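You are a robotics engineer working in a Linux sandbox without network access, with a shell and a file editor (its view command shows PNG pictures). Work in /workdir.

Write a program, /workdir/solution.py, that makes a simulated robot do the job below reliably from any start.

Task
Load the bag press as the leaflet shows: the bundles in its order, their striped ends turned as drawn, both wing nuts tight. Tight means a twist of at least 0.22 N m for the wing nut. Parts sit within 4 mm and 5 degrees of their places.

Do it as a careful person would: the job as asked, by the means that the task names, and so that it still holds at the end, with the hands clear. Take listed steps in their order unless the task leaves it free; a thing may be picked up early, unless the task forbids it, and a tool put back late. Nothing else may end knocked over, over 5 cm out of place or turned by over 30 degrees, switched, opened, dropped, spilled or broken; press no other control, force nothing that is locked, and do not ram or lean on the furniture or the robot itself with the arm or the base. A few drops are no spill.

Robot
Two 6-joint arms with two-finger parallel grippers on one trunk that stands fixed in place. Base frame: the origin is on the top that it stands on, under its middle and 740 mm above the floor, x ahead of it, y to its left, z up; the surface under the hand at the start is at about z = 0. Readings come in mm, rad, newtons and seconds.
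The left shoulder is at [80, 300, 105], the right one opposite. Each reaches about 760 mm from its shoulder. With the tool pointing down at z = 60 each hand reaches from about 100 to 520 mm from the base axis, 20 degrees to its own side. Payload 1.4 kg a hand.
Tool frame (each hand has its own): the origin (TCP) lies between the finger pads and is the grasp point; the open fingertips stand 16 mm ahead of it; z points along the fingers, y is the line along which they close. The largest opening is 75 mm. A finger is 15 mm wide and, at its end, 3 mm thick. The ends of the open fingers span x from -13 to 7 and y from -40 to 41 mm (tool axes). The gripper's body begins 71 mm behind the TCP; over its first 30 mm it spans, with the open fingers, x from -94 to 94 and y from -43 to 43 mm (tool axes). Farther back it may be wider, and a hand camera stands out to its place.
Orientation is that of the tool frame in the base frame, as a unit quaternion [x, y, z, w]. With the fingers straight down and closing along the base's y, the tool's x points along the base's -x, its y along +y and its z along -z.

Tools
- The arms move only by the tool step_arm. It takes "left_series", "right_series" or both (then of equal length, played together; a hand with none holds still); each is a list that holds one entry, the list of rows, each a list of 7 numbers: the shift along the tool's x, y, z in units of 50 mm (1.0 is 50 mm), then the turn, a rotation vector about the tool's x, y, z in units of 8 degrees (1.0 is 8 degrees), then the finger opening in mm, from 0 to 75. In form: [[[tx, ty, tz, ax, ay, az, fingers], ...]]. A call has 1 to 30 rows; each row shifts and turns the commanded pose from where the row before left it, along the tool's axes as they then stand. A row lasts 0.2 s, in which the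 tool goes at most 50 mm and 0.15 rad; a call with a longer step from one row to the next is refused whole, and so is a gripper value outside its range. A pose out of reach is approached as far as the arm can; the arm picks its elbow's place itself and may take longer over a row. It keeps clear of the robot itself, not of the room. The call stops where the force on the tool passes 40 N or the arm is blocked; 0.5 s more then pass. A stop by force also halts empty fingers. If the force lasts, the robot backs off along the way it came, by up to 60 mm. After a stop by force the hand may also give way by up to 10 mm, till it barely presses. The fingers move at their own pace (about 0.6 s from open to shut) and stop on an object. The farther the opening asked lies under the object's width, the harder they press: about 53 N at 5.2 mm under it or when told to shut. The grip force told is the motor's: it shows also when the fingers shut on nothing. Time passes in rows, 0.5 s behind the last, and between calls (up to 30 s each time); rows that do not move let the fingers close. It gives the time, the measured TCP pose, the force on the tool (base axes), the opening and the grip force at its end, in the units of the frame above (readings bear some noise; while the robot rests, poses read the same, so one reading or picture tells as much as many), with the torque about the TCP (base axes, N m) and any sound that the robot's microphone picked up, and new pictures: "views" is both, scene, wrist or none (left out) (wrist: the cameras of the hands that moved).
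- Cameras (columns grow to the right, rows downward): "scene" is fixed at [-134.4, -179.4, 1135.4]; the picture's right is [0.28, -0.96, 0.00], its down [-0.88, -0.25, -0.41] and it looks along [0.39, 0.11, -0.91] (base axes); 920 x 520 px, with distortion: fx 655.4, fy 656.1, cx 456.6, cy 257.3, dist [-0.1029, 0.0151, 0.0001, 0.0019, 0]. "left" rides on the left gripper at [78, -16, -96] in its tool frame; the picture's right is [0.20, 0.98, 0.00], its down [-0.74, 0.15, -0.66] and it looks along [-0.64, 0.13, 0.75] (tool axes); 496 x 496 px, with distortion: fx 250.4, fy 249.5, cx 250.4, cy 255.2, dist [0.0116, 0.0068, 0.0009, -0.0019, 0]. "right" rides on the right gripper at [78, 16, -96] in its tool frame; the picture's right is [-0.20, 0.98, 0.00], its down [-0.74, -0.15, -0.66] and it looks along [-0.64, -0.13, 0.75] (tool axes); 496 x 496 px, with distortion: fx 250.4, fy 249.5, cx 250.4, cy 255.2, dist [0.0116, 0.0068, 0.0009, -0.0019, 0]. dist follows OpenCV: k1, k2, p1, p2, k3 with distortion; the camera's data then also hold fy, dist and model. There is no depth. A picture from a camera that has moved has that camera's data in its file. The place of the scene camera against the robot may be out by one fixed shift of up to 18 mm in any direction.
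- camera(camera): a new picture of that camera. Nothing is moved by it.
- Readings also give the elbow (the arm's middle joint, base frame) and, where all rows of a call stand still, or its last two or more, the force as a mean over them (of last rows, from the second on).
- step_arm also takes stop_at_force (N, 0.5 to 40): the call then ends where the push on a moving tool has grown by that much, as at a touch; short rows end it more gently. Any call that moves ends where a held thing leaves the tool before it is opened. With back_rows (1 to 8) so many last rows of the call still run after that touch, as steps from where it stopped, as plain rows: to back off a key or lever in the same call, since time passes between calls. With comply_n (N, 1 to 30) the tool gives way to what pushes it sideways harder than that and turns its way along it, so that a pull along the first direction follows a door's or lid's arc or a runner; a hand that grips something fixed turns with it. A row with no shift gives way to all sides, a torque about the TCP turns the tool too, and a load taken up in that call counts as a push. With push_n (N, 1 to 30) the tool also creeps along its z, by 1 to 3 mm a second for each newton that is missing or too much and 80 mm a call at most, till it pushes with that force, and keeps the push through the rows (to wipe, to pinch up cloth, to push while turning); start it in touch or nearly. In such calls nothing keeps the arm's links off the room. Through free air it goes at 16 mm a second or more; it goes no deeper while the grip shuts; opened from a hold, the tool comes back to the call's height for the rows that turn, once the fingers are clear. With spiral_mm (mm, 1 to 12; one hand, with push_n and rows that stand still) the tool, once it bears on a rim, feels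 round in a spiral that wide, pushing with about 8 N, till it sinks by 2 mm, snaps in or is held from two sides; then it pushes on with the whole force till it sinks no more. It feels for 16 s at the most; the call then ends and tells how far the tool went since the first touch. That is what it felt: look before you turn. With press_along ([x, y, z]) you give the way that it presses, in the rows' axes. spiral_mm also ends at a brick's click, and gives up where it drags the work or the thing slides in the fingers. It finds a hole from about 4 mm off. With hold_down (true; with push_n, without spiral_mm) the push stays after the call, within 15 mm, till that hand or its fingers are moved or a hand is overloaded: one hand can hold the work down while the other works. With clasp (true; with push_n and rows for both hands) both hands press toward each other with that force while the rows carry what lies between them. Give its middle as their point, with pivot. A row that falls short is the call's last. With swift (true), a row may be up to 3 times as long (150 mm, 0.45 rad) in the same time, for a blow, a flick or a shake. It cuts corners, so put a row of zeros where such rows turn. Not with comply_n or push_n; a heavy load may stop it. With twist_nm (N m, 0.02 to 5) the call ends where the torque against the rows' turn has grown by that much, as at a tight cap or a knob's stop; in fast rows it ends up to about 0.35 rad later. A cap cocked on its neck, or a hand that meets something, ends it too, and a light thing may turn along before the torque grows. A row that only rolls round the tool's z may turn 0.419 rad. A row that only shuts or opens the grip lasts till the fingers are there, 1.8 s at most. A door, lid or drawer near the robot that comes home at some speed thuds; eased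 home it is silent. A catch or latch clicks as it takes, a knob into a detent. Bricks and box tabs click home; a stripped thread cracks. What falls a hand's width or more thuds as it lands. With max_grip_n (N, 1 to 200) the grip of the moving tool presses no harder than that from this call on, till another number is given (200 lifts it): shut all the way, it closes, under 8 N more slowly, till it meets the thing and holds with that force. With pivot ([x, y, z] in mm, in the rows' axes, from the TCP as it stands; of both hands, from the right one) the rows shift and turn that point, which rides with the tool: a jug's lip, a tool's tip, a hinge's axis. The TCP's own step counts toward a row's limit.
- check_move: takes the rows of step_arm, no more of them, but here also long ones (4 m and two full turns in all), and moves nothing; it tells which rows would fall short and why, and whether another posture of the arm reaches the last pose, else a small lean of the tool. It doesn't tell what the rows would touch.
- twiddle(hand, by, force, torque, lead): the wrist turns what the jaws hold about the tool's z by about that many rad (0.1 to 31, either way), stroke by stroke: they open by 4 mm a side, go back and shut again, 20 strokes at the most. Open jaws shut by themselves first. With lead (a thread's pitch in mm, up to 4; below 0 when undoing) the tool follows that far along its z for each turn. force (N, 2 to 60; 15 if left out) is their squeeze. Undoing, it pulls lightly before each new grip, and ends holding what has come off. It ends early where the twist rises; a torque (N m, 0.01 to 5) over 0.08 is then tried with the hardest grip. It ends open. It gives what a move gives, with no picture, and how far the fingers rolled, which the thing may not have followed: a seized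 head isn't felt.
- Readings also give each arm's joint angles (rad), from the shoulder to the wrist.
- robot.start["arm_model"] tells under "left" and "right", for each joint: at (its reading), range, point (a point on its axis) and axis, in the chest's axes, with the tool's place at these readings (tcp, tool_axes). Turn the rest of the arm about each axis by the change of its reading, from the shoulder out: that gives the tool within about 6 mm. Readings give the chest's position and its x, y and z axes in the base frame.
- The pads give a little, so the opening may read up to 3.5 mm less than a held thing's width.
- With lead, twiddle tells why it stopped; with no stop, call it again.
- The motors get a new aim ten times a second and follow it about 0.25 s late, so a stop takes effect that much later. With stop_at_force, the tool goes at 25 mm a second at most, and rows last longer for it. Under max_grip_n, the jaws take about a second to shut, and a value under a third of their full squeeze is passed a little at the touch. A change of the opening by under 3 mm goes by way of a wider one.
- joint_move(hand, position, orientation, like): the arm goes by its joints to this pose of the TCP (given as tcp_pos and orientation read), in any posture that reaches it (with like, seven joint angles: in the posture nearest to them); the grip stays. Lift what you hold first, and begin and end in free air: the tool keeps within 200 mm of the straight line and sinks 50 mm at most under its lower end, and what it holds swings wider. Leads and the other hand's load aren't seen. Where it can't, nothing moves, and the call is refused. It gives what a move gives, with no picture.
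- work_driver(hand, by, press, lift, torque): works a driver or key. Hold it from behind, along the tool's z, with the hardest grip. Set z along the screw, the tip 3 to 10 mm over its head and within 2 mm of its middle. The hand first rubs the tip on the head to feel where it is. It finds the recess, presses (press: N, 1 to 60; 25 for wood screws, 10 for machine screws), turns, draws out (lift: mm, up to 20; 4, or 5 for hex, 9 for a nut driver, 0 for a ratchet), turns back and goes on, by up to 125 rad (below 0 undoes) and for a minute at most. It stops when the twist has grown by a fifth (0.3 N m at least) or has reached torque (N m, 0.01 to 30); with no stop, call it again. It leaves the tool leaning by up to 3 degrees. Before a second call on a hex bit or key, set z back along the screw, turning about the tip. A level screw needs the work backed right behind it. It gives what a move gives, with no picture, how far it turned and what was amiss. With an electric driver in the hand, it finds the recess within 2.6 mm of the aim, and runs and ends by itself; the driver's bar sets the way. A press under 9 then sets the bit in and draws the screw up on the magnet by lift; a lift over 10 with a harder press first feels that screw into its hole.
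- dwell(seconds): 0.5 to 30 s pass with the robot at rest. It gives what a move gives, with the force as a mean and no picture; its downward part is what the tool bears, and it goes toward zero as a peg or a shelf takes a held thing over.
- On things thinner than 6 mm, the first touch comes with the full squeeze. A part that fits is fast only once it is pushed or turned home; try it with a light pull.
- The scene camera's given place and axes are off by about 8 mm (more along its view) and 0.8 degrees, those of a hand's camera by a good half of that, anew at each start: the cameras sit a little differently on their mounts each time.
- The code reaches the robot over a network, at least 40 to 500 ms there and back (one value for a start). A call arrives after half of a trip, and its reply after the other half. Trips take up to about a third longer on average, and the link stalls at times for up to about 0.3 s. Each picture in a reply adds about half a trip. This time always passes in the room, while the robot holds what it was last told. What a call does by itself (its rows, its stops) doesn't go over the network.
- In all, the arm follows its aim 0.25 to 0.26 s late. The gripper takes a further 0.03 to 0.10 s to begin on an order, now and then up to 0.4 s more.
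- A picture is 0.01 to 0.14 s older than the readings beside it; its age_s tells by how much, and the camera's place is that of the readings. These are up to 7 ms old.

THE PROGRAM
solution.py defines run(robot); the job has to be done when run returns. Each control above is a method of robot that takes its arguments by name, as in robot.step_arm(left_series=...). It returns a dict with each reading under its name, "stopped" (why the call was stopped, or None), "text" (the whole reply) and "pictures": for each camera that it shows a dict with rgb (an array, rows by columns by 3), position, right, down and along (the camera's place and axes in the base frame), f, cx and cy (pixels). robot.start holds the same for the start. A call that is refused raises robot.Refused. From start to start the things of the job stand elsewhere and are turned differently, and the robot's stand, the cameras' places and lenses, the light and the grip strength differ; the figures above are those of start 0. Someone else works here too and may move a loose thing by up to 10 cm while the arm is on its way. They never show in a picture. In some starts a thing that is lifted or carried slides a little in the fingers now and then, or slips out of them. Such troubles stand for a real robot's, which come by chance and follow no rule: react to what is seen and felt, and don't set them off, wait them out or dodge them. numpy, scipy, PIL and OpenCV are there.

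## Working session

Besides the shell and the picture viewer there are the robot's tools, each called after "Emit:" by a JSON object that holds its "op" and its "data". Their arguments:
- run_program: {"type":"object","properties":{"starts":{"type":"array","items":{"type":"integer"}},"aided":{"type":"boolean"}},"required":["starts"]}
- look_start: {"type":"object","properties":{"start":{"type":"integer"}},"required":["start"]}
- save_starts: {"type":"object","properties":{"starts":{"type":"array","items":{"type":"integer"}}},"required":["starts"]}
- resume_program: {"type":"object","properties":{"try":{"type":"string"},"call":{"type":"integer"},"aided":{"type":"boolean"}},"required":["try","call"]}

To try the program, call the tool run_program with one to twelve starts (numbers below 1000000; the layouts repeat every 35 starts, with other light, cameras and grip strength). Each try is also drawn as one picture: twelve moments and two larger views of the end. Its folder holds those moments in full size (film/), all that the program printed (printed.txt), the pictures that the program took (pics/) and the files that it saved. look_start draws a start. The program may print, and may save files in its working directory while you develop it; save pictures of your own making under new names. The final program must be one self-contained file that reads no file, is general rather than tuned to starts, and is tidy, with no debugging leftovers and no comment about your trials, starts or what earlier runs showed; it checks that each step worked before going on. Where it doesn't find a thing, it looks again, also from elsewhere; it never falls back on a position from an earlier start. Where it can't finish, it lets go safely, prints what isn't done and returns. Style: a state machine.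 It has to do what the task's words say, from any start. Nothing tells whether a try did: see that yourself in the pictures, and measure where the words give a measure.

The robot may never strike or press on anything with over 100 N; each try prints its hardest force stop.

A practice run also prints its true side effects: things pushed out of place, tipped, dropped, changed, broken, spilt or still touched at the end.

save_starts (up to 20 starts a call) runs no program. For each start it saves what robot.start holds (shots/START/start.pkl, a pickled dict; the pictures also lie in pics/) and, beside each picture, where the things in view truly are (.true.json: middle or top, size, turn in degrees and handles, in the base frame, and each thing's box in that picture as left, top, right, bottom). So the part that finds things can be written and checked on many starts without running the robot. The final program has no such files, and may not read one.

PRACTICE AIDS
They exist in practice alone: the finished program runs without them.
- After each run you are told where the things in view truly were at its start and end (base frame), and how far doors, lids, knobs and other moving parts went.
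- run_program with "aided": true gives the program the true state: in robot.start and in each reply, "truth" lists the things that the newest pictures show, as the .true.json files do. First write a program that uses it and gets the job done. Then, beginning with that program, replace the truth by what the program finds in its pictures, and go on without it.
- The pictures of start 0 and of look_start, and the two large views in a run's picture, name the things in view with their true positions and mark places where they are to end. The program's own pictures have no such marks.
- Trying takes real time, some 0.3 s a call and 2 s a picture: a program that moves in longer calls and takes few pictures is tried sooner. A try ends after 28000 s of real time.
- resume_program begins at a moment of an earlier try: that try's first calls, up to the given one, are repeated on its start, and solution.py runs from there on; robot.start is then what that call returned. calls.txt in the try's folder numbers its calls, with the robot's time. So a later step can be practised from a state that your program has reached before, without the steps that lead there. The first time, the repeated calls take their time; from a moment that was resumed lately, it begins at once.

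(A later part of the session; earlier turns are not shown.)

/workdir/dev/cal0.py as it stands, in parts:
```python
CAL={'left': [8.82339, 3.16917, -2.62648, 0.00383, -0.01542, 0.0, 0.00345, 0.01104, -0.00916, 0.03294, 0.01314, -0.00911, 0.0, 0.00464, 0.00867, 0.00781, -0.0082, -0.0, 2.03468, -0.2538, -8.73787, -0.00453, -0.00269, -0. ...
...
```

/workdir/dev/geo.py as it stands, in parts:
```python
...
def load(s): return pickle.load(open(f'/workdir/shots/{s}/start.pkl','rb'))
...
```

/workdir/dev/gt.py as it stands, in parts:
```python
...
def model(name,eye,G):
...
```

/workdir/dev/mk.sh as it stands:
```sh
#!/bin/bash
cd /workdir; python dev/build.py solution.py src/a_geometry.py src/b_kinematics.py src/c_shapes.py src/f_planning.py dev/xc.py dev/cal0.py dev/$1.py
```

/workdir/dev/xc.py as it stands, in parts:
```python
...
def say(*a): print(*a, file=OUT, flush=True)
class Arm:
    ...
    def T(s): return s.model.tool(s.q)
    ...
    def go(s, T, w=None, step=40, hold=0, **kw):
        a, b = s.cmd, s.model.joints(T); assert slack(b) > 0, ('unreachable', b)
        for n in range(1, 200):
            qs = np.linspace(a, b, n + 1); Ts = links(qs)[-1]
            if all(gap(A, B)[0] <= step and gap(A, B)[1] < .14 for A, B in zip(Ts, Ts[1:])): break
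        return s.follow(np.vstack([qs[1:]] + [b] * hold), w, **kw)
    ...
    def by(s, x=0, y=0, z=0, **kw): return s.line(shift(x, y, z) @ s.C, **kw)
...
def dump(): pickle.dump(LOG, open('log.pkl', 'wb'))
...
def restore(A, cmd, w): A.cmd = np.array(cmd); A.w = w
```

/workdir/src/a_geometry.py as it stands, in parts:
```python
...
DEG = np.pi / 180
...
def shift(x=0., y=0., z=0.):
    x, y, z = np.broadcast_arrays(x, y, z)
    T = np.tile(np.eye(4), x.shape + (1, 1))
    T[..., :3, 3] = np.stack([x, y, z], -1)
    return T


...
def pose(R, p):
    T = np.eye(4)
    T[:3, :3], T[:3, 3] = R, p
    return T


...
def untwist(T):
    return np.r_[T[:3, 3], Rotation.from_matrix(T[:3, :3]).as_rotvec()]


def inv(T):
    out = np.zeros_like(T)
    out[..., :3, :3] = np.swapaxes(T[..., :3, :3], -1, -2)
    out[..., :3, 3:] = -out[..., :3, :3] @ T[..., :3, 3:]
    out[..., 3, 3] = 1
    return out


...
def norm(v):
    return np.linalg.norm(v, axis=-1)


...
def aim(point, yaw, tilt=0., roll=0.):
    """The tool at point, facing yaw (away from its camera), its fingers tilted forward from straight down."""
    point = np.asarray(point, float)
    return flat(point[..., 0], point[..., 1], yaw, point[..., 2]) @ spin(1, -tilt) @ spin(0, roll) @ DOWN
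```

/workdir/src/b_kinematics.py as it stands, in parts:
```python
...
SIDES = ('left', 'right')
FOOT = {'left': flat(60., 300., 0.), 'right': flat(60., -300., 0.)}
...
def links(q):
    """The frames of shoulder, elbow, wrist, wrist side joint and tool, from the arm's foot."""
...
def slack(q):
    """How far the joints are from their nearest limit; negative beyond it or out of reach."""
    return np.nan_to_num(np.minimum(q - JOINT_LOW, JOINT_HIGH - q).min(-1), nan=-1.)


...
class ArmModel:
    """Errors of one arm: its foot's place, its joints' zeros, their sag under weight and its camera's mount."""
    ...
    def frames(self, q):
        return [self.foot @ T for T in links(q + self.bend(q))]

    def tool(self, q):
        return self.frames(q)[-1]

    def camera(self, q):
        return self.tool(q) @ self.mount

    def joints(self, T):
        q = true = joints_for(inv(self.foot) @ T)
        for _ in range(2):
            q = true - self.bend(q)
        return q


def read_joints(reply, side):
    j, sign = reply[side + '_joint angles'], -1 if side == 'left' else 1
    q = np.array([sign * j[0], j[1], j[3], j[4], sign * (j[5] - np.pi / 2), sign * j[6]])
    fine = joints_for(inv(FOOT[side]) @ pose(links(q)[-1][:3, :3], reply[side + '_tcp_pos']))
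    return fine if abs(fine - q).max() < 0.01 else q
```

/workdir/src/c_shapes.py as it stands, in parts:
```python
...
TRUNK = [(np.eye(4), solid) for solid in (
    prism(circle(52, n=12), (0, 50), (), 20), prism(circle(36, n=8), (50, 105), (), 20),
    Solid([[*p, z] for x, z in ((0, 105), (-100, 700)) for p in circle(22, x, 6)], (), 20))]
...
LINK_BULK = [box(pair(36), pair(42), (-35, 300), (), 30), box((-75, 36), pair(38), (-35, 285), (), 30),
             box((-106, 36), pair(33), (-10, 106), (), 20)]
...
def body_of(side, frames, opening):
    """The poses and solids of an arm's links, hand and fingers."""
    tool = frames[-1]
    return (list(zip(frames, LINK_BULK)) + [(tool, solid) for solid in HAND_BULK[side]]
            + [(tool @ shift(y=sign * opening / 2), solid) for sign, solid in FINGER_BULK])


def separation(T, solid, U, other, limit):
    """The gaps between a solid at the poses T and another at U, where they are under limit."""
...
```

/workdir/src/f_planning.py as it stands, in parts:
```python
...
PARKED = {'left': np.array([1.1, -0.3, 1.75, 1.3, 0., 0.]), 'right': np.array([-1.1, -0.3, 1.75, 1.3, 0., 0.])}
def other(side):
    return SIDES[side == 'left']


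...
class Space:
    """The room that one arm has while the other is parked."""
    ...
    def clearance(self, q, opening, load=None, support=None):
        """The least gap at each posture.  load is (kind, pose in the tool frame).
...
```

```bash
cd /workdir; ls runs/017_start0 | head; grep -n "==\|END\|MOVED\|CMD" runs/017_start0/out.txt | cut -c1-200; echo; tail -42 runs/017_start0/out.txt | cut -c1-220; tail -3 runs/017_start0/calls.txt | cut -c1-200
```

```text
calls.txt
film
film.png
log.pkl
out.txt
pics
printed.txt
solution.py
5:== orange bundle left True [-53.17   0.   -22.06   0.    -0.63   0.  ]
19:END {'name': 'orange bundle', 'centre': [329.0, -1.0, 40.0], 'size': [180.0, 52.0, 20.0], 'yaw': -90.0, 'tilt': 0, 'foot_top_z': [30.0, 50.0]}
20:== board right True [ 53.17   0.   -19.06  -0.97  -0.    -2.99]
41:END {'name': 'press board', 'centre': [331.0, 0.0, 55.0], 'size': [270.0, 54.0, 9.0], 'yaw': -90.0, 'tilt': 0, 'foot_top_z': [50.0, 59.0]}
42:== purple bundle right False [ 51.83   0.   -22.06   0.    -0.63   0.  ]
55:== purple bundle left True [ 53.17   0.   -22.06  -0.97  -0.    -2.99]
71:END {'name': 'purple bundle', 'centre': [330.0, -1.0, 69.0], 'size': [180.0, 52.0, 20.0], 'yaw': 89.0, 'tilt': 0, 'foot_top_z': [59.0, 79.0]}
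72:== board right True [-54.78   0.   -19.41   0.    -0.49   0.  ]
93:END {'name': 'press board', 'centre': [331.0, 0.0, 55.0], 'size': [270.0, 54.0, 9.0], 'yaw': -90.0, 'tilt': 0, 'foot_top_z': [50.0, 59.0]}
94:== pink bundle left False [  1.     0.   -21.    -0.    -0.    -3.14]
107:== pink bundle left True [ 39.37   0.   -22.46   0.    -0.42   0.  ]
121:END {'name': 'pink bundle', 'centre': [332.0, 1.0, 98.0], 'size': [180.0, 52.0, 20.0], 'yaw': -89.0, 'tilt': 0, 'foot_top_z': [88.0, 108.0]}
122:== beam right True [-24.37  -0.   -21.46  -0.65  -0.    -3.07]
143:END {'name': 'top beam', 'centre': [329.0, -1.0, 117.0], 'size': [280.0, 54.0, 18.0], 'yaw': -90.0, 'tilt': 0, 'foot_top_z': [108.0, 126.0]}
144:== sleeve right True [  7.2   -4.16 -28.37  -0.2   -0.75  -0.5 ]
171:END {'name': 'spacer sleeve', 'centre': [330.0, -114.0, 141.0], 'size': [22.0, 22.0, 30.0], 'yaw': 3.0, 'tilt': 0, 'foot_top_z': [126.0, 156.0]}
172:== sleeve left True [  2.27   1.31 -29.31   0.07  -0.27   0.52]
193:END {'name': 'spacer sleeve', 'centre': [330.0, 114.0, 141.0], 'size': [22.0, 22.0, 30.0], 'yaw': -1.0, 'tilt': 0, 'foot_top_z': [126.0, 156.0]}
194:== washer right True [ -0.     1.72 -18.91   0.16  -0.16   1.56]
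216:END {'name': 'thick washer', 'centre': [329.0, -115.0, 160.0], 'size': [34.0, 34.0, 8.0], 'yaw': 130.0, 'tilt': 0, 'foot_top_z': [156.0, 164.0]}
217:== washer left True [  2.61   4.52 -19.21   0.26  -0.44   1.03]
275:END {'name': 'thick washer', 'centre': [330.0, 116.0, 160.0], 'size': [34.0, 34.0, 8.0], 'yaw': 7.0, 'tilt': 0, 'foot_top_z': [156.0, 164.0]}
276:== nut left True [ -0.     7.59 -23.26   0.55  -0.55   1.5 ]
293:CMD [-1.0990958999642466, 0.4473611161695901, 1.0832664936544874, 0.9344035334921541, -0.36511279005123826, -0.45546915448438396]

{'name': 'thick washer', 'centre': [328.0, 118.0, 180.0], 'size': [34.0, 34.0, 8.0], 'yaw': 6.0, 'tilt': 0, 'foot_top_z': [176.0, 184.0]}
over l t 327.3 at [328.81 118.54 200.94] lag [ 1.32  0.32 -2.28] dq [ 3  2  8 -8  2  9] F [-3.5  2.  -3.4] w 30.5 52.3  
creep l t 328.2 at [327.81 119.05 199.57] lag [ 1.11  1.03 -2.01] dq [ 4  3  4 -2  1  9] F [ 1.9 -0.3  1.2] w 30.5 52.5  
creep l t 329.2 at [326.42 119.49 196.64] lag [-0.1   1.97 -2.83] dq [ 4  7  1  8  1 11] F [ 3.1 -1.3  2.5] w 30.5 52.2  
enter l t 330.2 at [325.84 119.24 193.52] lag [-0.68  1.72 -2.45] dq [2 5 1 9 0 9] F [ 3.3 -0.3  3.5] w 30.5 51.9  
enter l t 331.4 at [325.64 119.34 192.75] lag [-0.87  1.82  0.78] dq [ 2  0 -5 12  0 10] F [0.7 0.8 8.8] w 30.5 52.0  
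{'name': 'thick washer', 'centre': [328.0, 116.0, 180.0], 'size': [34.0, 34.0, 8.0], 'yaw': 7.0, 'tilt': 0, 'foot_top_z': [176.0, 184.0]}
over l t 332.5 at [330.77 122.35 200.8 ] lag [ 2.08  1.73 -2.42] dq [  6   0  10 -10  -2   2] F [-2.9  1.3 -4.7] w 30.5 52.4  
creep l t 333.5 at [328.19 121.52 198.63] lag [ 0.75  1.93 -3.03] dq [ 3  2  8 -3 -6  2] F [ 3.6 -1.4  1.1] w 30.5 52.2  
creep l t 334.5 at [327.61 121.35 196.76] lag [-0.14  2.31 -3.36] dq [ 1  6  3  6 -8  4] F [ 2.1 -1.5  1.9] w 30.5 53.2  
enter l t 335.4 at [327.71 121.97 194.18] lag [-0.03  2.92 -2.45] dq [ 3  7 -1 11 -9  4] F [ 2.7 -0.8  2. ] w 30.5 52.4  
enter l t 336.4 at [327.42 121.69 192.83] lag [-0.32  2.65  0.2 ] dq [ 2  5 -9 16 -8  4] F [1.5 1.1 7.4] w 30.5 52.8  
{'name': 'thick washer', 'centre': [330.0, 118.0, 180.0], 'size': [34.0, 34.0, 8.0], 'yaw': 7.0, 'tilt': 0, 'foot_top_z': [176.0, 184.0]}
over l t 337.6 at [327.3  119.73 201.25] lag [ 1.01  1.51 -1.96] dq [ 5  0  8 -4  1 11] F [-3.9  2.2 -3.9] w 30.5 52.2  
creep l t 338.5 at [325.42 119.28 199.37] lag [-0.27  1.97 -2.02] dq [ 3  0  7  2 -2  9] F [ 3.  -0.4  2.8] w 30.5 52.8  
creep l t 339.5 at [326.63 118.9  197.18] lag [ 0.41  2.23 -2.22] dq [ 4  6  0  8 -4  9] F [-3.1  1.5 -3.2] w 30.5 52.8  
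enter l t 340.5 at [326.35 118.26 192.78] lag [ 0.14  1.59 -3.13] dq [ 1  7  2  5 -4  9] F [ 2.9 -0.7  1.7] w 30.5 52.7  
enter l t 341.4 at [326.57 117.61 189.73] lag [ 0.36  0.94 -2.17] dq [-2  7 -2  6 -7  8] F [ 3.1 -0.7  1.3] w 30.5 52.7  
{'name': 'thick washer', 'centre': [329.0, 115.0, 176.0], 'size': [34.0, 34.0, 8.0], 'yaw': 7.0, 'tilt': 0, 'foot_top_z': [172.0, 180.0]}
lower l t 342.4 at [328.7  120.47 176.38] lag [ 1.21  1.05 -2.84] dq [ 3  6  4 -3 -5 -4] F [ 3.  -2.5  1.7] w 30.5 52.7  
set l t 343.4 at [327.43 119.33 173.69] lag [ 0.65  0.54 -2.72] dq [ 1  2  8 -7 -2 -1] F [ 3.7 -2.7  3.1] w 30.5 52.8  
open l t 345.0 at [328.62 119.9  173.72] lag [ 1.85  1.11 -2.69] dq [ 6  6  4 -5  2  6] F [-2.5  1.6 -1.2] w 46.5 0.1  
away l t 345.9 at [328.76 121.42 206.58] lag [ 1.27  2.   -2.63] dq [  9  -4  16 -12   5   9] F [-3.8  1.2 -3.7] w 46.5 0.0  
END {'name': 'thick washer', 'centre': [330.0, 116.0, 160.0], 'size': [34.0, 34.0, 8.0], 'yaw': 7.0, 'tilt': 0, 'foot_top_z': [156.0, 164.0]}
== nut left True [ -0.     7.59 -23.26   0.55  -0.55   1.5 ]
travel l t 348.4 at [315.24  -3.53 281.51] lag [-1.42  3.11 -3.05] dq [  2 -12  24  -4   4  10] F [-3.6  4.  -5.9] w 69.5 0.0  
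travel l t 350.4 at [ 236.42 -142.23   76.06] lag [ 0.9   2.09 -2.19] dq [  6 -26  53 -40   9  12] F [-0.3  4.4  0.2] w 69.5 0.1  
down l t 351.7 at [ 235.15 -141.94   29.12] lag [-0.37  2.37  1.86] dq [  3 -12  11  -1   7  12] F [ 0.  -0.6  1.5] w 69.5 0.1  
at l t 352.7 at [ 235.15 -141.84   29.02] lag [-0.59  3.89  6.89] dq [  4 -21   7  11  11  19] F [ 0.1 -0.6  1.3] w 69.5 0.1  
grip l t 354.2 at [ 235.66 -141.45   28.62] lag [-0.08  4.28  6.49] dq [  4 -22  13   8   6  16] F [-0.7  0.6  2. ] w 52.2 52.5  
lift l t 355.2 at [ 236.54 -140.96   83.25] lag [1.02 3.36 5.  ] dq [  4 -13   3   9   2  12] F [-1.   9.9 -2.6] w 52.2 52.7  
{'name': 'wing nut', 'centre': [243.0, -140.0, 68.0], 'size': [54.0, 21.0, 26.0], 'yaw': 100.0, 'tilt': 1, 'foot_top_z': [54.0, 82.0]}
travel l t 357.1 at [ 281.71 -169.89  245.64] lag [1.29 4.1  0.42] dq [  9  15 -39  43  11   8] F [-1.6  5.  -6.1] w 52.2 52.8  
travel l t 358.8 at [ 323.55 -108.52  215.68] lag [0.02 2.78 2.43] dq [  7  15 -41  41  12   3] F [ 0.7 -2.4  0.6] w 52.2 52.8  
{'name': 'wing nut', 'centre': [328.0, -113.0, 200.0], 'size': [54.0, 21.0, 26.0], 'yaw': 60.0, 'tilt': 2, 'foot_top_z': [186.0, 213.0]}
over l t 359.8 at [ 323.29 -107.71  209.4 ] lag [-0.23  3.59  2.14] dq [  7  12 -36  42  13   1] F [ 2.7 -6.7  3. ] w 52.2 53.1  
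creep l t 360.8 at [ 323.98 -110.26  205.17] lag [0.41 3.07 2.23] dq [  8  19 -48  50  13   4] F [ 2.  -4.7  2.9] w 52.2 53.3  
creep l t 361.8 at [ 324.24 -111.11  201.36] lag [1.02 2.69 1.53] dq [  8  17 -41  41  13  13] F [ 3.5 -8.3  4.2] w 52.2 52.7  
enter l t 362.7 at [ 324.16 -111.12  200.81] lag [0.94 2.69 4.48] dq [  6  15 -47  44   9  16] F [ 2.3 -7.3  6.2] w 52.2 53.2  
enter l t 363.8 at [ 324.98 -110.54  199.95] lag [1.76 3.27 7.62] dq [  7   8 -45  41   6  19] F [ 0.3 -3.3  8.6] w 52.2 53.0  
{'name': 'wing nut', 'centre': [330.0, -115.0, 185.0], 'size': [54.0, 21.0, 26.0], 'yaw': 60.0, 'tilt': 0, 'foot_top_z': [172.0, 198.0]}
CMD [-1.0990958999642466, 0.4473611161695901, 1.0832664936544874, 0.9344035334921541, -0.36511279005123826, -0.45546915448438396]
229 361.8 s step_arm
230 362.7 s step_arm
231 363.8 s step_arm
```

View /workdir/runs/017_start0/film.png

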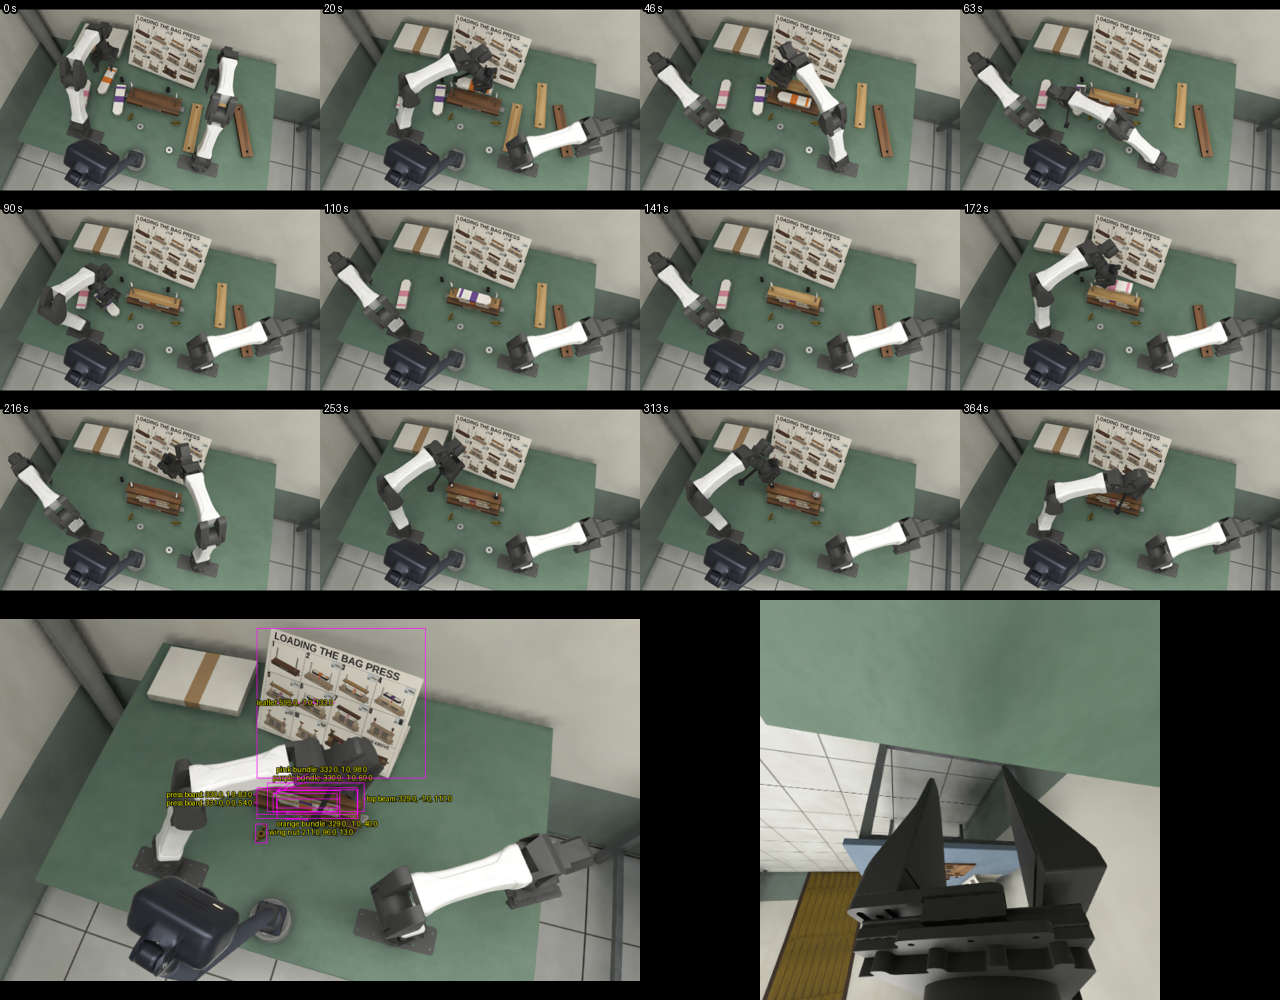

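```bash
cd /workdir; cat > tmp/q.py <<'E'
import sys; sys.path[:0]=['/workdir/src','/workdir/dev']
from b_kinematics import *
import pickle
np.set_printoptions(precision=3,suppress=True,linewidth=200)
L=pickle.load(open('runs/017_start0/log.pkl','rb'))
for tag,sd,cmd,r in L[-15:]:
    q=read_joints(r,sd); T=FOOT[sd]@links(cmd)[-1]; U=pose(Rotation.from_quat(r[sd+'_orientation']).as_matrix(),r[sd+'_tcp_pos'])
    print(tag,cmd,q,r[sd+'_joint angles'][2],U[:3,3]-T[:3,3],np.degrees(untwist(inv(T)@U)[3:]))
print(L[-10][3]['text'])
E
python tmp/q.py
```

```text
open [-0.551 -0.069  1.701  1.031  0.229  0.457] [-0.545 -0.063  1.705  1.026  0.231  0.463] 0.0 [ 1.849  1.122 -2.752] [ 0.005  0.276 -0.037]
away [-0.548 -0.033  1.532  1.169  0.227  0.456] [-0.539 -0.037  1.548  1.157  0.231  0.465] 0.0 [ 1.278  2.019 -2.651] [ 0.015 -0.125  0.136]
travel [-0.944  0.161  1.085  1.167 -0.222 -0.281] [-0.942  0.149  1.109  1.163 -0.218 -0.271] 0.0 [-1.405  3.05  -3.151] [0.002 0.483 0.554]
travel [-1.363  0.827  0.851  1.386 -0.7   -1.515] [-1.358  0.801  0.904  1.347 -0.691 -1.503] 0.0 [ 0.922  2.057 -2.195] [0.359 0.442 0.011]
down [-1.365  0.823  1.061  1.182 -0.7   -1.517] [-1.363  0.811  1.073  1.181 -0.693 -1.505] 0.0 [-0.315  2.406  1.793] [0.015 0.29  0.384]
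at [-1.367  0.832  1.067  1.169 -0.704 -1.524] [-1.363  0.811  1.074  1.18  -0.693 -1.505] 0.0 [-0.443  4.003  6.778] [0.009 0.524 0.684]
grip [-1.367  0.832  1.067  1.169 -0.704 -1.524] [-1.363  0.81   1.079  1.176 -0.698 -1.508] 0.0 [0.057 4.403 6.378] [-0.088  0.407  0.723]
lift [-1.363  0.827  0.851  1.386 -0.7   -1.515] [-1.359  0.814  0.854  1.395 -0.698 -1.503] 0.0 [1.122 3.458 4.905] [-0.118  0.178  0.313]
travel [-1.18   0.513  0.824  1.075 -0.357 -1.263] [-1.171  0.528  0.785  1.118 -0.345 -1.255] 0.0 [1.378 4.031 0.141] [-1.067  0.759  0.524]
travel [-1.092  0.496  0.914  1.072 -0.354 -0.452] [-1.085  0.511  0.873  1.113 -0.342 -0.449] 0.0 [0.115 2.786 2.229] [-0.002  1.012  0.062]
over [-1.092  0.483  0.959  1.039 -0.354 -0.453] [-1.085  0.495  0.923  1.081 -0.342 -0.451] 0.0 [-0.132  3.588  1.907] [-0.184  1.174  0.131]
creep [-1.097  0.47   1.002  0.998 -0.362 -0.454] [-1.089  0.489  0.954  1.048 -0.349 -0.45 ] 0.0 [0.512 3.056 1.978] [-0.075  1.225  0.346]
creep [-1.099  0.458  1.036  0.971 -0.365 -0.455] [-1.091  0.475  0.995  1.012 -0.352 -0.442] 0.0 [1.115 2.674 1.312] [-0.035  1.085  0.742]
enter [-1.099  0.453  1.058  0.954 -0.365 -0.455] [-1.093  0.468  1.012  0.998 -0.356 -0.44 ] 0.0 [1.047 2.733 4.303] [-0.002  0.709  0.766]
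enter [-1.099  0.447  1.083  0.934 -0.365 -0.455] [-1.092  0.455  1.038  0.975 -0.359 -0.437] 0.0 [1.883 3.401 7.493] [0.017 0.191 0.829]
t: 352.7
left_tcp_pos: [229.7, -152.4, 38.7]
left_orientation: [-0.081, 0.936, 0.01, 0.342]
left_force: [0.1, -0.6, 1.3]
left_ft_torque: [0.06, 0.06, 0.0]
left_gripper_width: 69.5
left_gripper_force: 0.1
left_joint angles: [1.363, 0.81, 0.0, 1.075, 1.18, 2.264, 1.506]
left_elbow: [104.0, 93.0, 287.0]
right_tcp_pos: [161.9, -501.7, 207.2]
right_orientation: [0.509, 0.839, -0.1, 0.167]
right_force: [-0.4, 0.1, 0.1]
right_ft_torque: [0.04, 0.02, 0.03]
right_gripper_width: 45.8
right_gripper_force: 0.0
right_joint angles: [-1.105, -0.311, 0.0, 1.758, 1.304, 1.564, -0.012]
right_elbow: [33.0, -246.1, 356.1]
left joints allow a turn about the tool's z of: [1.745, 0.0]
chest position: [-0.1, -0.1, 105.0]
chest axes: [[1.0, 0.0, 0.0], [0.0, 1.0, 0.0], [0.0, 0.0, 1.0]]
```

```bash
cd /workdir; tail -14 runs/017_start0/calls.txt | cut -c1-100; cat > dev/x8.py <<'E'
def run(robot):
    a = Arm(robot, 'left', CAL['left']); restore(a, [-1.363,0.827,0.851,1.386,-0.7,-1.515], 69.5)
    C=a.C; Ts=np.array([shift(z=-k*8)@C for k in range(9)]); Ts=links(a.model.joints(Ts))[-1]
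    rows = [[*map(float, untwist(D) / np.r_[[50] * 3, [8 * DEG] * 3]), 69.5] for D in inv(Ts[:-1]) @ Ts[1:]]
    r=robot.check_move(left_series=[rows]); say({k:v for k,v in r.items() if k!='pictures'})
    for i in range(8):
        r=a.by(z=-8,tag='dn'); say([l for l in r['text'].split('\n') if 'allow' in l or not l.startswith(('left_','right_','chest'))])
E
bash dev/mk.sh x8
```

```text
218 345.9 s step_arm
219 348.4 s step_arm
220 350.4 s step_arm
221 351.7 s step_arm
222 352.7 s step_arm
223 354.2 s step_arm
224 355.2 s step_arm
225 357.1 s step_arm
226 358.8 s step_arm
227 359.8 s step_arm
228 360.8 s step_arm
229 361.8 s step_arm
230 362.7 s step_arm
231 363.8 s step_arm
```

Emit:
{"op": "resume_program", "data": {"try": "017_start0", "call": 220}}

```text
start 0: the program ran to its end; ended at 356 s after 9 calls; force stops 0; side effects: none; picture: runs/018_start0/film.png
truly, at the start (base frame, mm): orange bundle middle [385.0, 299.0, 10.0], turned -3.0 degrees; press board middle [247.0, -235.0, 5.0], turned -179.0 degrees; purple bundle middle [289.0, 188.0, 10.0], turned 12.0 degrees; press board middle [413.0, -356.0, 5.0], turned 6.0 degrees; pink bundle middle [268.0, 394.0, 10.0], turned -168.0 degrees; top beam middle [298.0, -488.0, 9.0], turned -162.0 degrees; spacer sleeve middle [421.0, -54.0, 15.0], turned 66.0 degrees; spacer sleeve middle [412.0, 217.0, 15.0], turned -18.0 degrees; thick washer middle [97.0, -145.0, 4.0], turned -83.0 degrees; thick washer middle [175.0, 31.0, 4.0], turned 167.0 degrees; wing nut middle [211.0, 96.0, 13.0], turned -10.0 degrees; wing nut middle [243.0, -143.0, 13.0], turned 100.0 degrees; blotting paper ream middle [650.0, 440.0, 15.0], turned -88.0 degrees; leaflet middle [595.0, -1.0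, 133.0], turned -99.0 degrees
truly, at the end (base frame, mm): orange bundle middle [329.0, -1.0, 40.0], turned -90.0 degrees; press board middle [331.0, 0.0, 54.0], turned -90.0 degrees; purple bundle middle [330.0, -1.0, 69.0], turned 89.0 degrees; press board middle [330.0, 1.0, 83.0], turned 90.0 degrees; pink bundle middle [332.0, 1.0, 98.0], turned -89.0 degrees; top beam middle [329.0, -1.0, 117.0], turned -90.0 degrees; spacer sleeve middle [330.0, -114.0, 141.0], turned 3.0 degrees; spacer sleeve middle [330.0, 114.0, 141.0], turned -1.0 degrees; thick washer middle [330.0, 116.0, 160.0], turned 7.0 degrees; thick washer middle [329.0, -115.0, 160.0], turned 130.0 degrees; wing nut middle [243.0, -143.0, 13.0], turned 100.0 degrees; leaflet middle [595.0, -1.0, 133.0], turned -99.0 degrees
```

```bash
cd /workdir; cat runs/018*/out.txt | cut -c1-900
```

```text
{'stopped': None, 'text': "left hand would fall short: row 7, 8 (row 7: the arm would meet the robot's body; short by 8.0 mm and 0.0 rad; no clear posture reaches the last pose from here; it does with the tool turned by [-0.192, -0.035, -0.175] rad about the base axes)", 'left hand would fall short': "row 7, 8 (row 7: the arm would meet the robot's body; short by 8.0 mm and 0.0 rad; no clear posture reaches the last pose from here; it does with the tool turned by [-0.192, -0.035, -0.175] rad about the base axes)"}
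dn l t 351.2 at [ 235.26 -141.37   66.64] lag [-0.48  3.01 -3.77] dq [  2 -16  42 -26   7  12] F [ 0.1 -2.1  1.8] w 69.5 0.0  
['t: 351.2', "left joints allow a turn about the tool's z of: [0.873, -0.524]"]
dn l t 351.9 at [ 234.86 -141.84   59.63] lag [-0.88  2.53 -2.77] dq [  1 -12  30 -17   7  11] F [ 0.7 -1.7  1.2] w 69.5 0.1  
['t: 351.9', "left joints allow a turn about the tool's z of: [1.047, -0.524]"]
dn l t 352.7 at [ 234.97 -141.6    50.84] lag [-0.77  2.77 -3.56] dq [  2 -11  31 -18   7   9] F [ 1.2 -3.3  0.6] w 69.5 0.1  
['t: 352.7', "left joints allow a turn about the tool's z of: [1.92, -0.524]"]
dn l t 353.4 at [ 234.47 -141.68   43.93] lag [-1.27  2.69 -2.47] dq [  1 -11  28 -15   7  10] F [ 0.1 -0.9  2. ] w 69.5 0.0  
['t: 353.4', "left joints allow a turn about the tool's z of: [1.92, -0.524]"]
dn l t 354.2 at [ 235.56 -140.44   34.68] lag [-0.17  3.93 -3.73] dq [  4 -12  35 -20   7  11] F [-0.2 -0.1  0.9] w 69.5 0.0  
['t: 354.2', "left joints allow a turn about the tool's z of: [1.92, -0.524]"]
dn l t 354.9 at [ 235.55 -141.04   28.84] lag [-0.19  3.33 -1.56] dq [  3 -13  28 -15   7   9] F [0.5 0.7 1.4] w 69.5 0.1  
['t: 354.9', "left joints allow a turn about the tool's z of: [1.745, 0.0]"]
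dn l t 355.7 at [ 235.54 -140.95   28.85] lag [-0.19  3.43  6.44] dq [  4 -18   4  13   7   9] F [-1.2  0.1  0.9] w 69.5 0.0  
['t: 355.7', "left hand out of reach, approached as far as the arm can: row 1 (row 1: the arm would meet the robot's body; short by 8.0 mm and 0.0 rad)", "left joints allow a turn about the tool's z of: [1.745, 0.0]"]
dn l t 356.4 at [ 235.55 -140.94   28.75] lag [-0.19  3.43 14.34] dq [  4 -23 -19  41   7   9] F [-0.6  0.4  1. ] w 69.5 0.0  
['t: 356.4', "left hand out of reach, approached as far as the arm can: row 1 (row 1: the arm would meet the robot's body; short by 8.0 mm and 0.0 rad)", "left joints allow a turn about the tool's z of: [1.745, 0.0]"]
```

```bash
cd /workdir; cat > dev/x9.py <<'E'
import re
def run(robot):
    A = {s: Arm(robot, s, np.zeros(24)) for s in SIDES}; rng=np.random.default_rng(1); R=[]
    for s in SIDES: A[s].go(aim([380, FOOT[s][1, 3], 200], 0, 20 * DEG)); A[s].go(A[s].model.tool(PARKED[s]))
    for s in SIDES:
        a=A[s]; sg=1 if s=='left' else -1; a.go(aim([330,sg*300,260],0,30*DEG))
        n=0
        while n<260:
            p=[rng.uniform(-50,330),sg*rng.uniform(-300,560),150]; T=aim(p,rng.uniform(-np.pi,np.pi),rng.uniform(-15,45)*DEG)
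            D=a.model.joints(shift(z=-np.arange(0,140,10))@T)
            if slack(D).min()<.04: continue
            qs=np.vstack([np.linspace(a.cmd,D[0],10)[:-1],D]); Ts=links(qs)[-1]; n+=1
            rows = [[*map(float, untwist(M) / np.r_[[50] * 3, [8 * DEG] * 3]), 60.] for M in inv(Ts[:-1]) @ Ts[1:]]
            try: t=robot.check_move(**{s+'_series':[rows]})['text']
            except robot.Refused as e: t='REF'+str(e)
            R.append((s,qs,t))
        a.go(a.model.tool(PARKED[s]))
    pickle.dump(R,open('probe.pkl','wb'))
E
bash dev/mk.sh x9
```

```text
(no output)
```

Emit:
{"op": "run_program", "data": {"starts": [0], "aided": true}}

```text
start 0: the program ran to its end; ended at 41 s after 528 calls; force stops 0; side effects: none; picture: runs/019_start0/film.png
truly, at the start (base frame, mm): orange bundle middle [385.0, 299.0, 10.0], turned -3.0 degrees; press board middle [247.0, -235.0, 5.0], turned -179.0 degrees; purple bundle middle [289.0, 188.0, 10.0], turned 12.0 degrees; press board middle [413.0, -356.0, 5.0], turned 6.0 degrees; pink bundle middle [268.0, 394.0, 10.0], turned -168.0 degrees; top beam middle [298.0, -488.0, 9.0], turned -162.0 degrees; spacer sleeve middle [421.0, -54.0, 15.0], turned 66.0 degrees; spacer sleeve middle [412.0, 217.0, 15.0], turned -18.0 degrees; thick washer middle [97.0, -145.0, 4.0], turned -83.0 degrees; thick washer middle [175.0, 31.0, 4.0], turned 167.0 degrees; wing nut middle [211.0, 96.0, 13.0], turned -10.0 degrees; wing nut middle [243.0, -143.0, 13.0], turned 100.0 degrees; blotting paper ream middle [650.0, 440.0, 15.0], turned -88.0 degrees; leaflet middle [595.0, -1.0, 133.0], turned -99.0 degrees
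truly, at the end (base frame, mm): orange bundle middle [385.0, 299.0, 10.0], turned -3.0 degrees; press board middle [247.0, -235.0, 5.0], turned -179.0 degrees; purple bundle middle [289.0, 188.0, 10.0], turned 12.0 degrees; press board middle [413.0, -356.0, 5.0], turned 6.0 degrees; pink bundle middle [268.0, 394.0, 10.0], turned -168.0 degrees; top beam middle [298.0, -488.0, 9.0], turned -162.0 degrees; spacer sleeve middle [421.0, -54.0, 15.0], turned 66.0 degrees; spacer sleeve middle [412.0, 217.0, 15.0], turned -18.0 degrees; thick washer middle [97.0, -145.0, 4.0], turned -83.0 degrees; thick washer middle [175.0, 31.0, 4.0], turned 167.0 degrees; wing nut middle [211.0, 96.0, 13.0], turned -10.0 degrees; wing nut middle [243.0, -143.0, 13.0], turned 100.0 degrees
```

```bash
cd /workdir; cat > tmp/q.py <<'E'
import sys; sys.path[:0]=['/workdir/src','/workdir/dev']
from f_planning import *
import pickle,re,collections
np.set_printoptions(precision=0,suppress=True,linewidth=200)
R=pickle.load(open('runs/019_start0/probe.pkl','rb')); M={s:ArmModel(s) for s in SIDES}; C=collections.Counter(); out=[]
for s,qs,t in R:
    m=re.search(r'\(row (\d+): ([^;]*); short by ([\d.]+) mm',t); C[m.group(2) if m else t[:60]]+=1
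    if m and int(m.group(1))>9:
        k=int(m.group(1)); f=1-float(m.group(3))/10; q=qs[k-1]+f*(qs[k]-qs[k-1]); T=M[s].tool(q); c=M[s].camera(q)
        out.append((s,m.group(2)[-12:],T[:3,3],c[:3,3],Space(M,s,[]).clearance(q[None],60.,support=[]),f,np.degrees(q)))
print(C)
for o in sorted(out,key=lambda o:(o[1],o[3][1]))[::2]: print(o[0][0],*o[1:5],'%.1f'%o[5],o[6])
E
python tmp/q.py
```

```text
Counter({'every row is in reach': 363, "the arm would meet the robot's body": 148, 'the arm would meet the other arm': 9})
r robot's body [   3. -469.   32.] [ -63. -482.  137.] [8.] -0.2 [ -89.  -28.  148.   56.    7. -114.]
r robot's body [  78. -456.   49.] [  88. -371.  140.] [3.] 0.1 [-84. -17. 136.  58.   0.   2.]
r robot's body [ 128. -467.  107.] [  93. -357.  154.] [8.] 0.3 [-69. -39. 136.  55.  -2.  -4.]
r robot's body [  59. -440.   96.] [  40. -343.  172.] [1.] 0.4 [-90. -32. 133.  67.  -4. -19.]
r robot's body [ -14. -210.   95.] [  15. -325.  132.] [-7.] 0.5 [144. -59. 144.  66.  17.  28.]
r robot's body [   4. -426.   65.] [ -26. -313.  109.] [-4.] 0.5 [-131.  -43.  146.   62.  -27.  -60.]
r robot's body [  25. -415.  127.] [  62. -311.  186.] [-2.] 0.3 [-108.  -46.  132.   72.   -3.   -6.]
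r robot's body [ 201. -299.  125.] [  89. -302.  180.] [4.] 0.5 [ -2. -43. 132.  67.  -5. -11.]
r robot's body [ -11. -210.  146.] [  73. -296.  178.] [-2.] 0.4 [114. -58. 132.  73. -16. -23.]
r robot's body [  12. -186.  129.] [  67. -285.  181.] [-1.] 0.1 [108. -48. 132.  71.  -8. -18.]
r robot's body [  70. -164.  111.] [  83. -271.  174.] [-1.] -0.1 [ 83. -40. 133.  68.  -7. -21.]
r robot's body [ 121. -153.   44.] [ 183. -259.   65.] [5.] 0.6 [ 39. -29. 147.  60. -41. -89.]
r robot's body [ 110. -135.  150.] [  65. -250.  166.] [8.] 0.0 [ 70. -54. 136.  55.  -4.  -4.]
r robot's body [ 154. -233.   37.] [  69. -240.  128.] [-8.] 0.3 [ 31. -27. 145.  59.   1.  16.]
r robot's body [ 215. -267.   29.] [ 105. -221.   67.] [5.] 0.1 [ 24. -46. 156.  43.  20.  34.]
r robot's body [ -50. -115.   84.] [  30. -207.  108.] [1.] 0.6 [112. -39. 145.  38. -16. -21.]
r robot's body [103. -72.  34.] [ 112. -194.   59.] [15.] 0.6 [ 70. -30. 153.  23. -19. -26.]
r robot's body [  -1. -107.   94.] [ -73. -178.  167.] [-19.] 0.6 [107. -18. 125.  63.  12.  53.]
r robot's body [  84. -144.   38.] [   9. -136.  137.] [19.] 0.2 [ 65. -17. 140.  59.  -3.  58.]
l robot's body [ -7. -74. 131.] [ -67. -100.  238.] [-11.] -0.1 [-90.  20.  82.  77.   9. -99.]
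r robot's body [ 55. -88.  80.] [124. -84. 184.] [-22.] 0.0 [108. -14. 128.  66.   6. -88.]
r robot's body [52. 10. 66.] [162. -35. 103.] [-16.] 0.4 [ 81.   7. 112.  58. -33. -83.]
r robot's body [ 77. -47.  47.] [ 10. -22. 149.] [-16.] 0.3 [ 73.   0. 124.  57.  -5.  80.]
r robot's body [ 62. 111.  85.] [ 30.  -7. 106.] [-7.] 0.5 [ 91.   6. 114.  19.   6.   7.]
r robot's body [ 57.  82. 108.] [  5.   2. 189.] [-18.] 0.2 [90. 25. 77. 69.  4. 23.]
l robot's body [102.   2.  87.] [174.   7. 190.] [-15.] 0.3 [-93.   4. 110.  65.  -5.  96.]
r robot's body [127.  29.  90.] [ 23.  16. 157.] [-15.] 0.0 [80. 11. 99. 62. 16. 63.]
r robot's body [154.  -7.  58.] [ 42.  25. 102.] [-8.] 0.2 [ 80.   8. 111.  60.  30.  88.]
l robot's body [114. -65.  82.] [33. 29. 96.] [-6.] -0.2 [-89.  -3. 125.  18. -22. -24.]
r robot's body [-28. 132.  44.] [47. 32. 56.] [-3.] 0.6 [ 94.  17. 112.  14. -27. -31.]
r robot's body [-13. 119.  61.] [-99.  42. 108.] [-40.] -0.1 [104.  25.  90.  48.  23.  51.]
l robot's body [ 63. -69.  74.] [59. 55. 90.] [-8.] 0.6 [-88.  -4. 129.  12.   5.   6.]
l robot's body [ 94. -63.  30.] [87. 61. 47.] [-2.] 0.0 [-82.   0. 135.   2.   8.   9.]
r robot's body [ 36.  41. 116.] [-28.  64. 220.] [-6.] 0.4 [83. 14. 92. 74. -7. 90.]
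l robot's body [103.  10.  24.] [ 46.  83. 108.] [2.] 0.6 [-80.  11. 116.  46.  -2. -18.]
l robot's body [ 67.  -1. 111.] [ 97. 119. 129.] [-5.] -0.1 [-81. -19. 130.  30.  20.  23.]
l robot's body [197. 184.  81.] [219. 134. 194.] [4.] -0.1 [ -14.  -33.  142.   66.   13. -110.]
l robot's body [-35. 155.  33.] [-95. 154. 143.] [12.] -0.3 [-98. -19. 145.  56.  11. -83.]
l robot's body [ 84. 101.  32.] [ 60. 188. 119.] [-1.] -0.2 [-83.  -8. 133.  49.   0.   2.]
l robot's body [118. 205.  88.] [  1. 223. 128.] [-6.] 0.2 [-84. -51. 143.  74. -29. -63.]
l robot's body [ 67. 142.  68.] [ 45. 232. 152.] [4.] 0.2 [-87. -23. 135.  60.  -0.  -1.]
l robot's body [197. 203.  30.] [242. 241. 140.] [13.] 0.0 [-63. -26. 149.  56. -12.  94.]
l robot's body [  0. 132.  96.] [  4. 252. 133.] [-7.] 0.4 [-114.  -45.  142.   50.   -8.  -12.]
l robot's body [148. 377.  85.] [117. 258. 107.] [-2.] 0.5 [  7. -60. 147.  70. -35. -54.]
l robot's body [187. 368. 126.] [105. 276. 150.] [-5.] 0.4 [ 16. -58. 139.  61. -16. -20.]
l robot's body [130. 388. 120.] [ 77. 296. 186.] [-5.] 0.0 [ 52. -45. 133.  73.   0.   0.]
l robot's body [117. 244. 140.] [ 24. 308. 193.] [-5.] 0.0 [-46. -57. 131.  81.  -1.  -3.]
l robot's body [193. 411.  69.] [136. 314. 123.] [-7.] 0.1 [ 37. -37. 143.  50.  -6. -13.]
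l robot's body [ 68. 439. 152.] [ 38. 319. 173.] [3.] -0.2 [106. -55. 133.  68.  24.  30.]
l robot's body [155. 366. 119.] [ 52. 330. 180.] [-4.] 0.1 [ 39. -46. 133.  73.  10.  27.]
l robot's body [ 39. 459.  81.] [ 23. 355. 150.] [1.] -0.1 [ 99. -32. 137.  59.   8.  26.]
l robot's body [210. 347. 122.] [224. 399. 235.] [1.] -0.2 [-13. -40. 135.  80. -14. 110.]
l robot's body [182. 488.  26.] [ 84. 418.  62.] [20.] 0.4 [ 66. -26. 150.  27.  21.  33.]
```

```bash
cd /workdir; cat > tmp/q.py <<'E'
import sys; sys.path[:0]=['/workdir/src','/workdir/dev']
from f_planning import *
import pickle,re,collections
np.set_printoptions(precision=0,suppress=True,linewidth=200)
R=pickle.load(open('runs/019_start0/probe.pkl','rb')); M={s:ArmModel(s) for s in SIDES}; out=[]
BN=['up','fore','wrist','body','b2','motor','lens','stalk','f1','f2','c1','c2']; ON=['mastfoot','mast1','mast2','plateL','colL','plateR','colR']+['o_'+n for n in BN]
def near(s,q):
    fr=M[s].frames(q[None]); obs=TRUNK+body_of(other(s),M[other(s)].frames(PARKED[other(s)]),75.); res=[]
    for i,(T,so) in enumerate(body_of(s,fr,60.)):
        for j,(U,o) in enumerate(obs):
            if i==0 and norm(U[:3,3]-FOOT[s][:3,3])<1: continue
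            res.append((round(separation(T,so,U,o,150)[0]),BN[i],ON[j]))
        if i>2: res.append((round(separation(T,so,fr[0],LINK_BULK[0],150)[0]),BN[i],'own'))
    return sorted(res)[:2]
print(near('left',np.array([-1.363,0.811,1.073,1.181,-0.693,-1.505])),M['left'].camera(np.array([-1.363,0.811,1.073,1.181,-0.693,-1.505]))[:3,3])
ok=[]
for s,qs,t in R:
    m=re.search(r'\(row (\d+): ([^;]*); short by ([\d.]+) mm',t)
    if m:
        k=int(m.group(1)); q=qs[k]
        n=near(s,q)
        if n[0][0]>3: print(s[0],k,m.group(2)[-9:],m.group(3),M[s].tool(q)[:3,3],M[s].camera(q)[:3,3],n)
    else: ok.append(min(near(s,q)[0] for q in qs[9::4]))
print(sorted(ok)[:40])
E
python tmp/q.py
```

```text
[(38, 'lens', 'colR'), (39, 'wrist', 'o_up')] [ 112. -187.   63.]
l 22 ot's body 13.0 [-35. 155.  20.] [-95. 153. 130.] [(14, 'wrist', 'mast2'), (17, 'f1', 'plateL')]
l 22 ot's body 10.0 [197. 203.  20.] [242. 241. 130.] [(14, 'c2', 'own'), (20, 'body', 'own')]
l 22 ot's body 6.0 [182. 488.  20.] [ 84. 418.  56.] [(21, 'lens', 'own'), (31, 'lens', 'colL')]
l 21 ot's body 6.0 [169. 493.  30.] [ 78. 413.  60.] [(18, 'lens', 'own'), (27, 'lens', 'colL')]
r 22 ot's body 9.0 [ 215. -267.   20.] [ 105. -221.   58.] [(9, 'lens', 'own'), (10, 'stalk', 'own')]
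r 21 ot's body 4.0 [ 232. -246.   30.] [ 119. -204.   59.] [(20, 'lens', 'own'), (21, 'stalk', 'own')]
r 22 ot's body 12.0 [   3. -469.   20.] [ -63. -482.  125.] [(11, 'body', 'own'), (15, 'c1', 'own')]
r 22 ot's body 11.0 [  -5. -119.   20.] [  74. -207.   57.] [(6, 'c2', 'mast1'), (10, 'lens', 'own')]
r 21 ot's body 7.0 [ 204. -349.   30.] [  90. -387.   61.] [(7, 'body', 'own'), (10, 'stalk', 'own')]
r 9 ot's body 52.0 [ -49. -105.  150.] [-124. -186.  209.] [(6, 'f1', 'mast2'), (8, 'c1', 'mast2')]
r 20 ot's body 4.0 [ 121. -153.   40.] [ 183. -259.   61.] [(5, 'c1', 'own'), (19, 'body', 'own')]
r 21 ot's body 4.0 [103. -72.  30.] [ 112. -194.   55.] [(15, 'c1', 'mast1'), (24, 'c1', 'mast2')]
r 21 ot's body 8.0 [  84. -144.   30.] [   9. -136.  129.] [(19, 'f2', 'plateR'), (24, 'c2', 'own')]
[(-7, 'wrist', 'o_fore'), (-6, 'lens', 'own'), (-5, 'c1', 'mast1'), (-4, 'lens', 'own'), (-4, 'wrist', 'mast2'), (-4, 'wrist', 'o_up'), (-2, 'lens', 'mast1'), (-1, 'c1', 'mast1'), (0, 'lens', 'mast1'), (0, 'lens', 'own'), (1, 'lens', 'mastfoot'), (1, 'wrist', 'o_up'), (2, 'c1', 'own'), (2, 'wrist', 'mast2'), (3, 'c1', 'mastfoot'), (4, 'lens', 'own'), (4, 'lens', 'own'), (5, 'lens', 'mast1'), (6, 'b2', 'mast1'), (6, 'body', 'own'), (7, 'lens', 'own'), (7, 'wrist', 'mast2'), (9, 'lens', 'mast1'), (9, 'lens', 'own'), (9, 'wrist', 'mast2'), (10, 'c1', 'own'), (10, 'f1', 'mast1'), (10, 'wrist', 'o_up'), (11, 'c1', 'own'), (11, 'lens', 'own'), (12, 'c1', 'own'), (12, 'lens', 'own'), (12, 'lens', 'own'), (12, 'wrist', 'o_up'), (13, 'body', 'own'), (13, 'c2', 'own'), (13, 'f1', 'mast2'), (13, 'f1', 'o_up'), (13, 'lens', 'own'), (13, 'lens', 'own')]
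```

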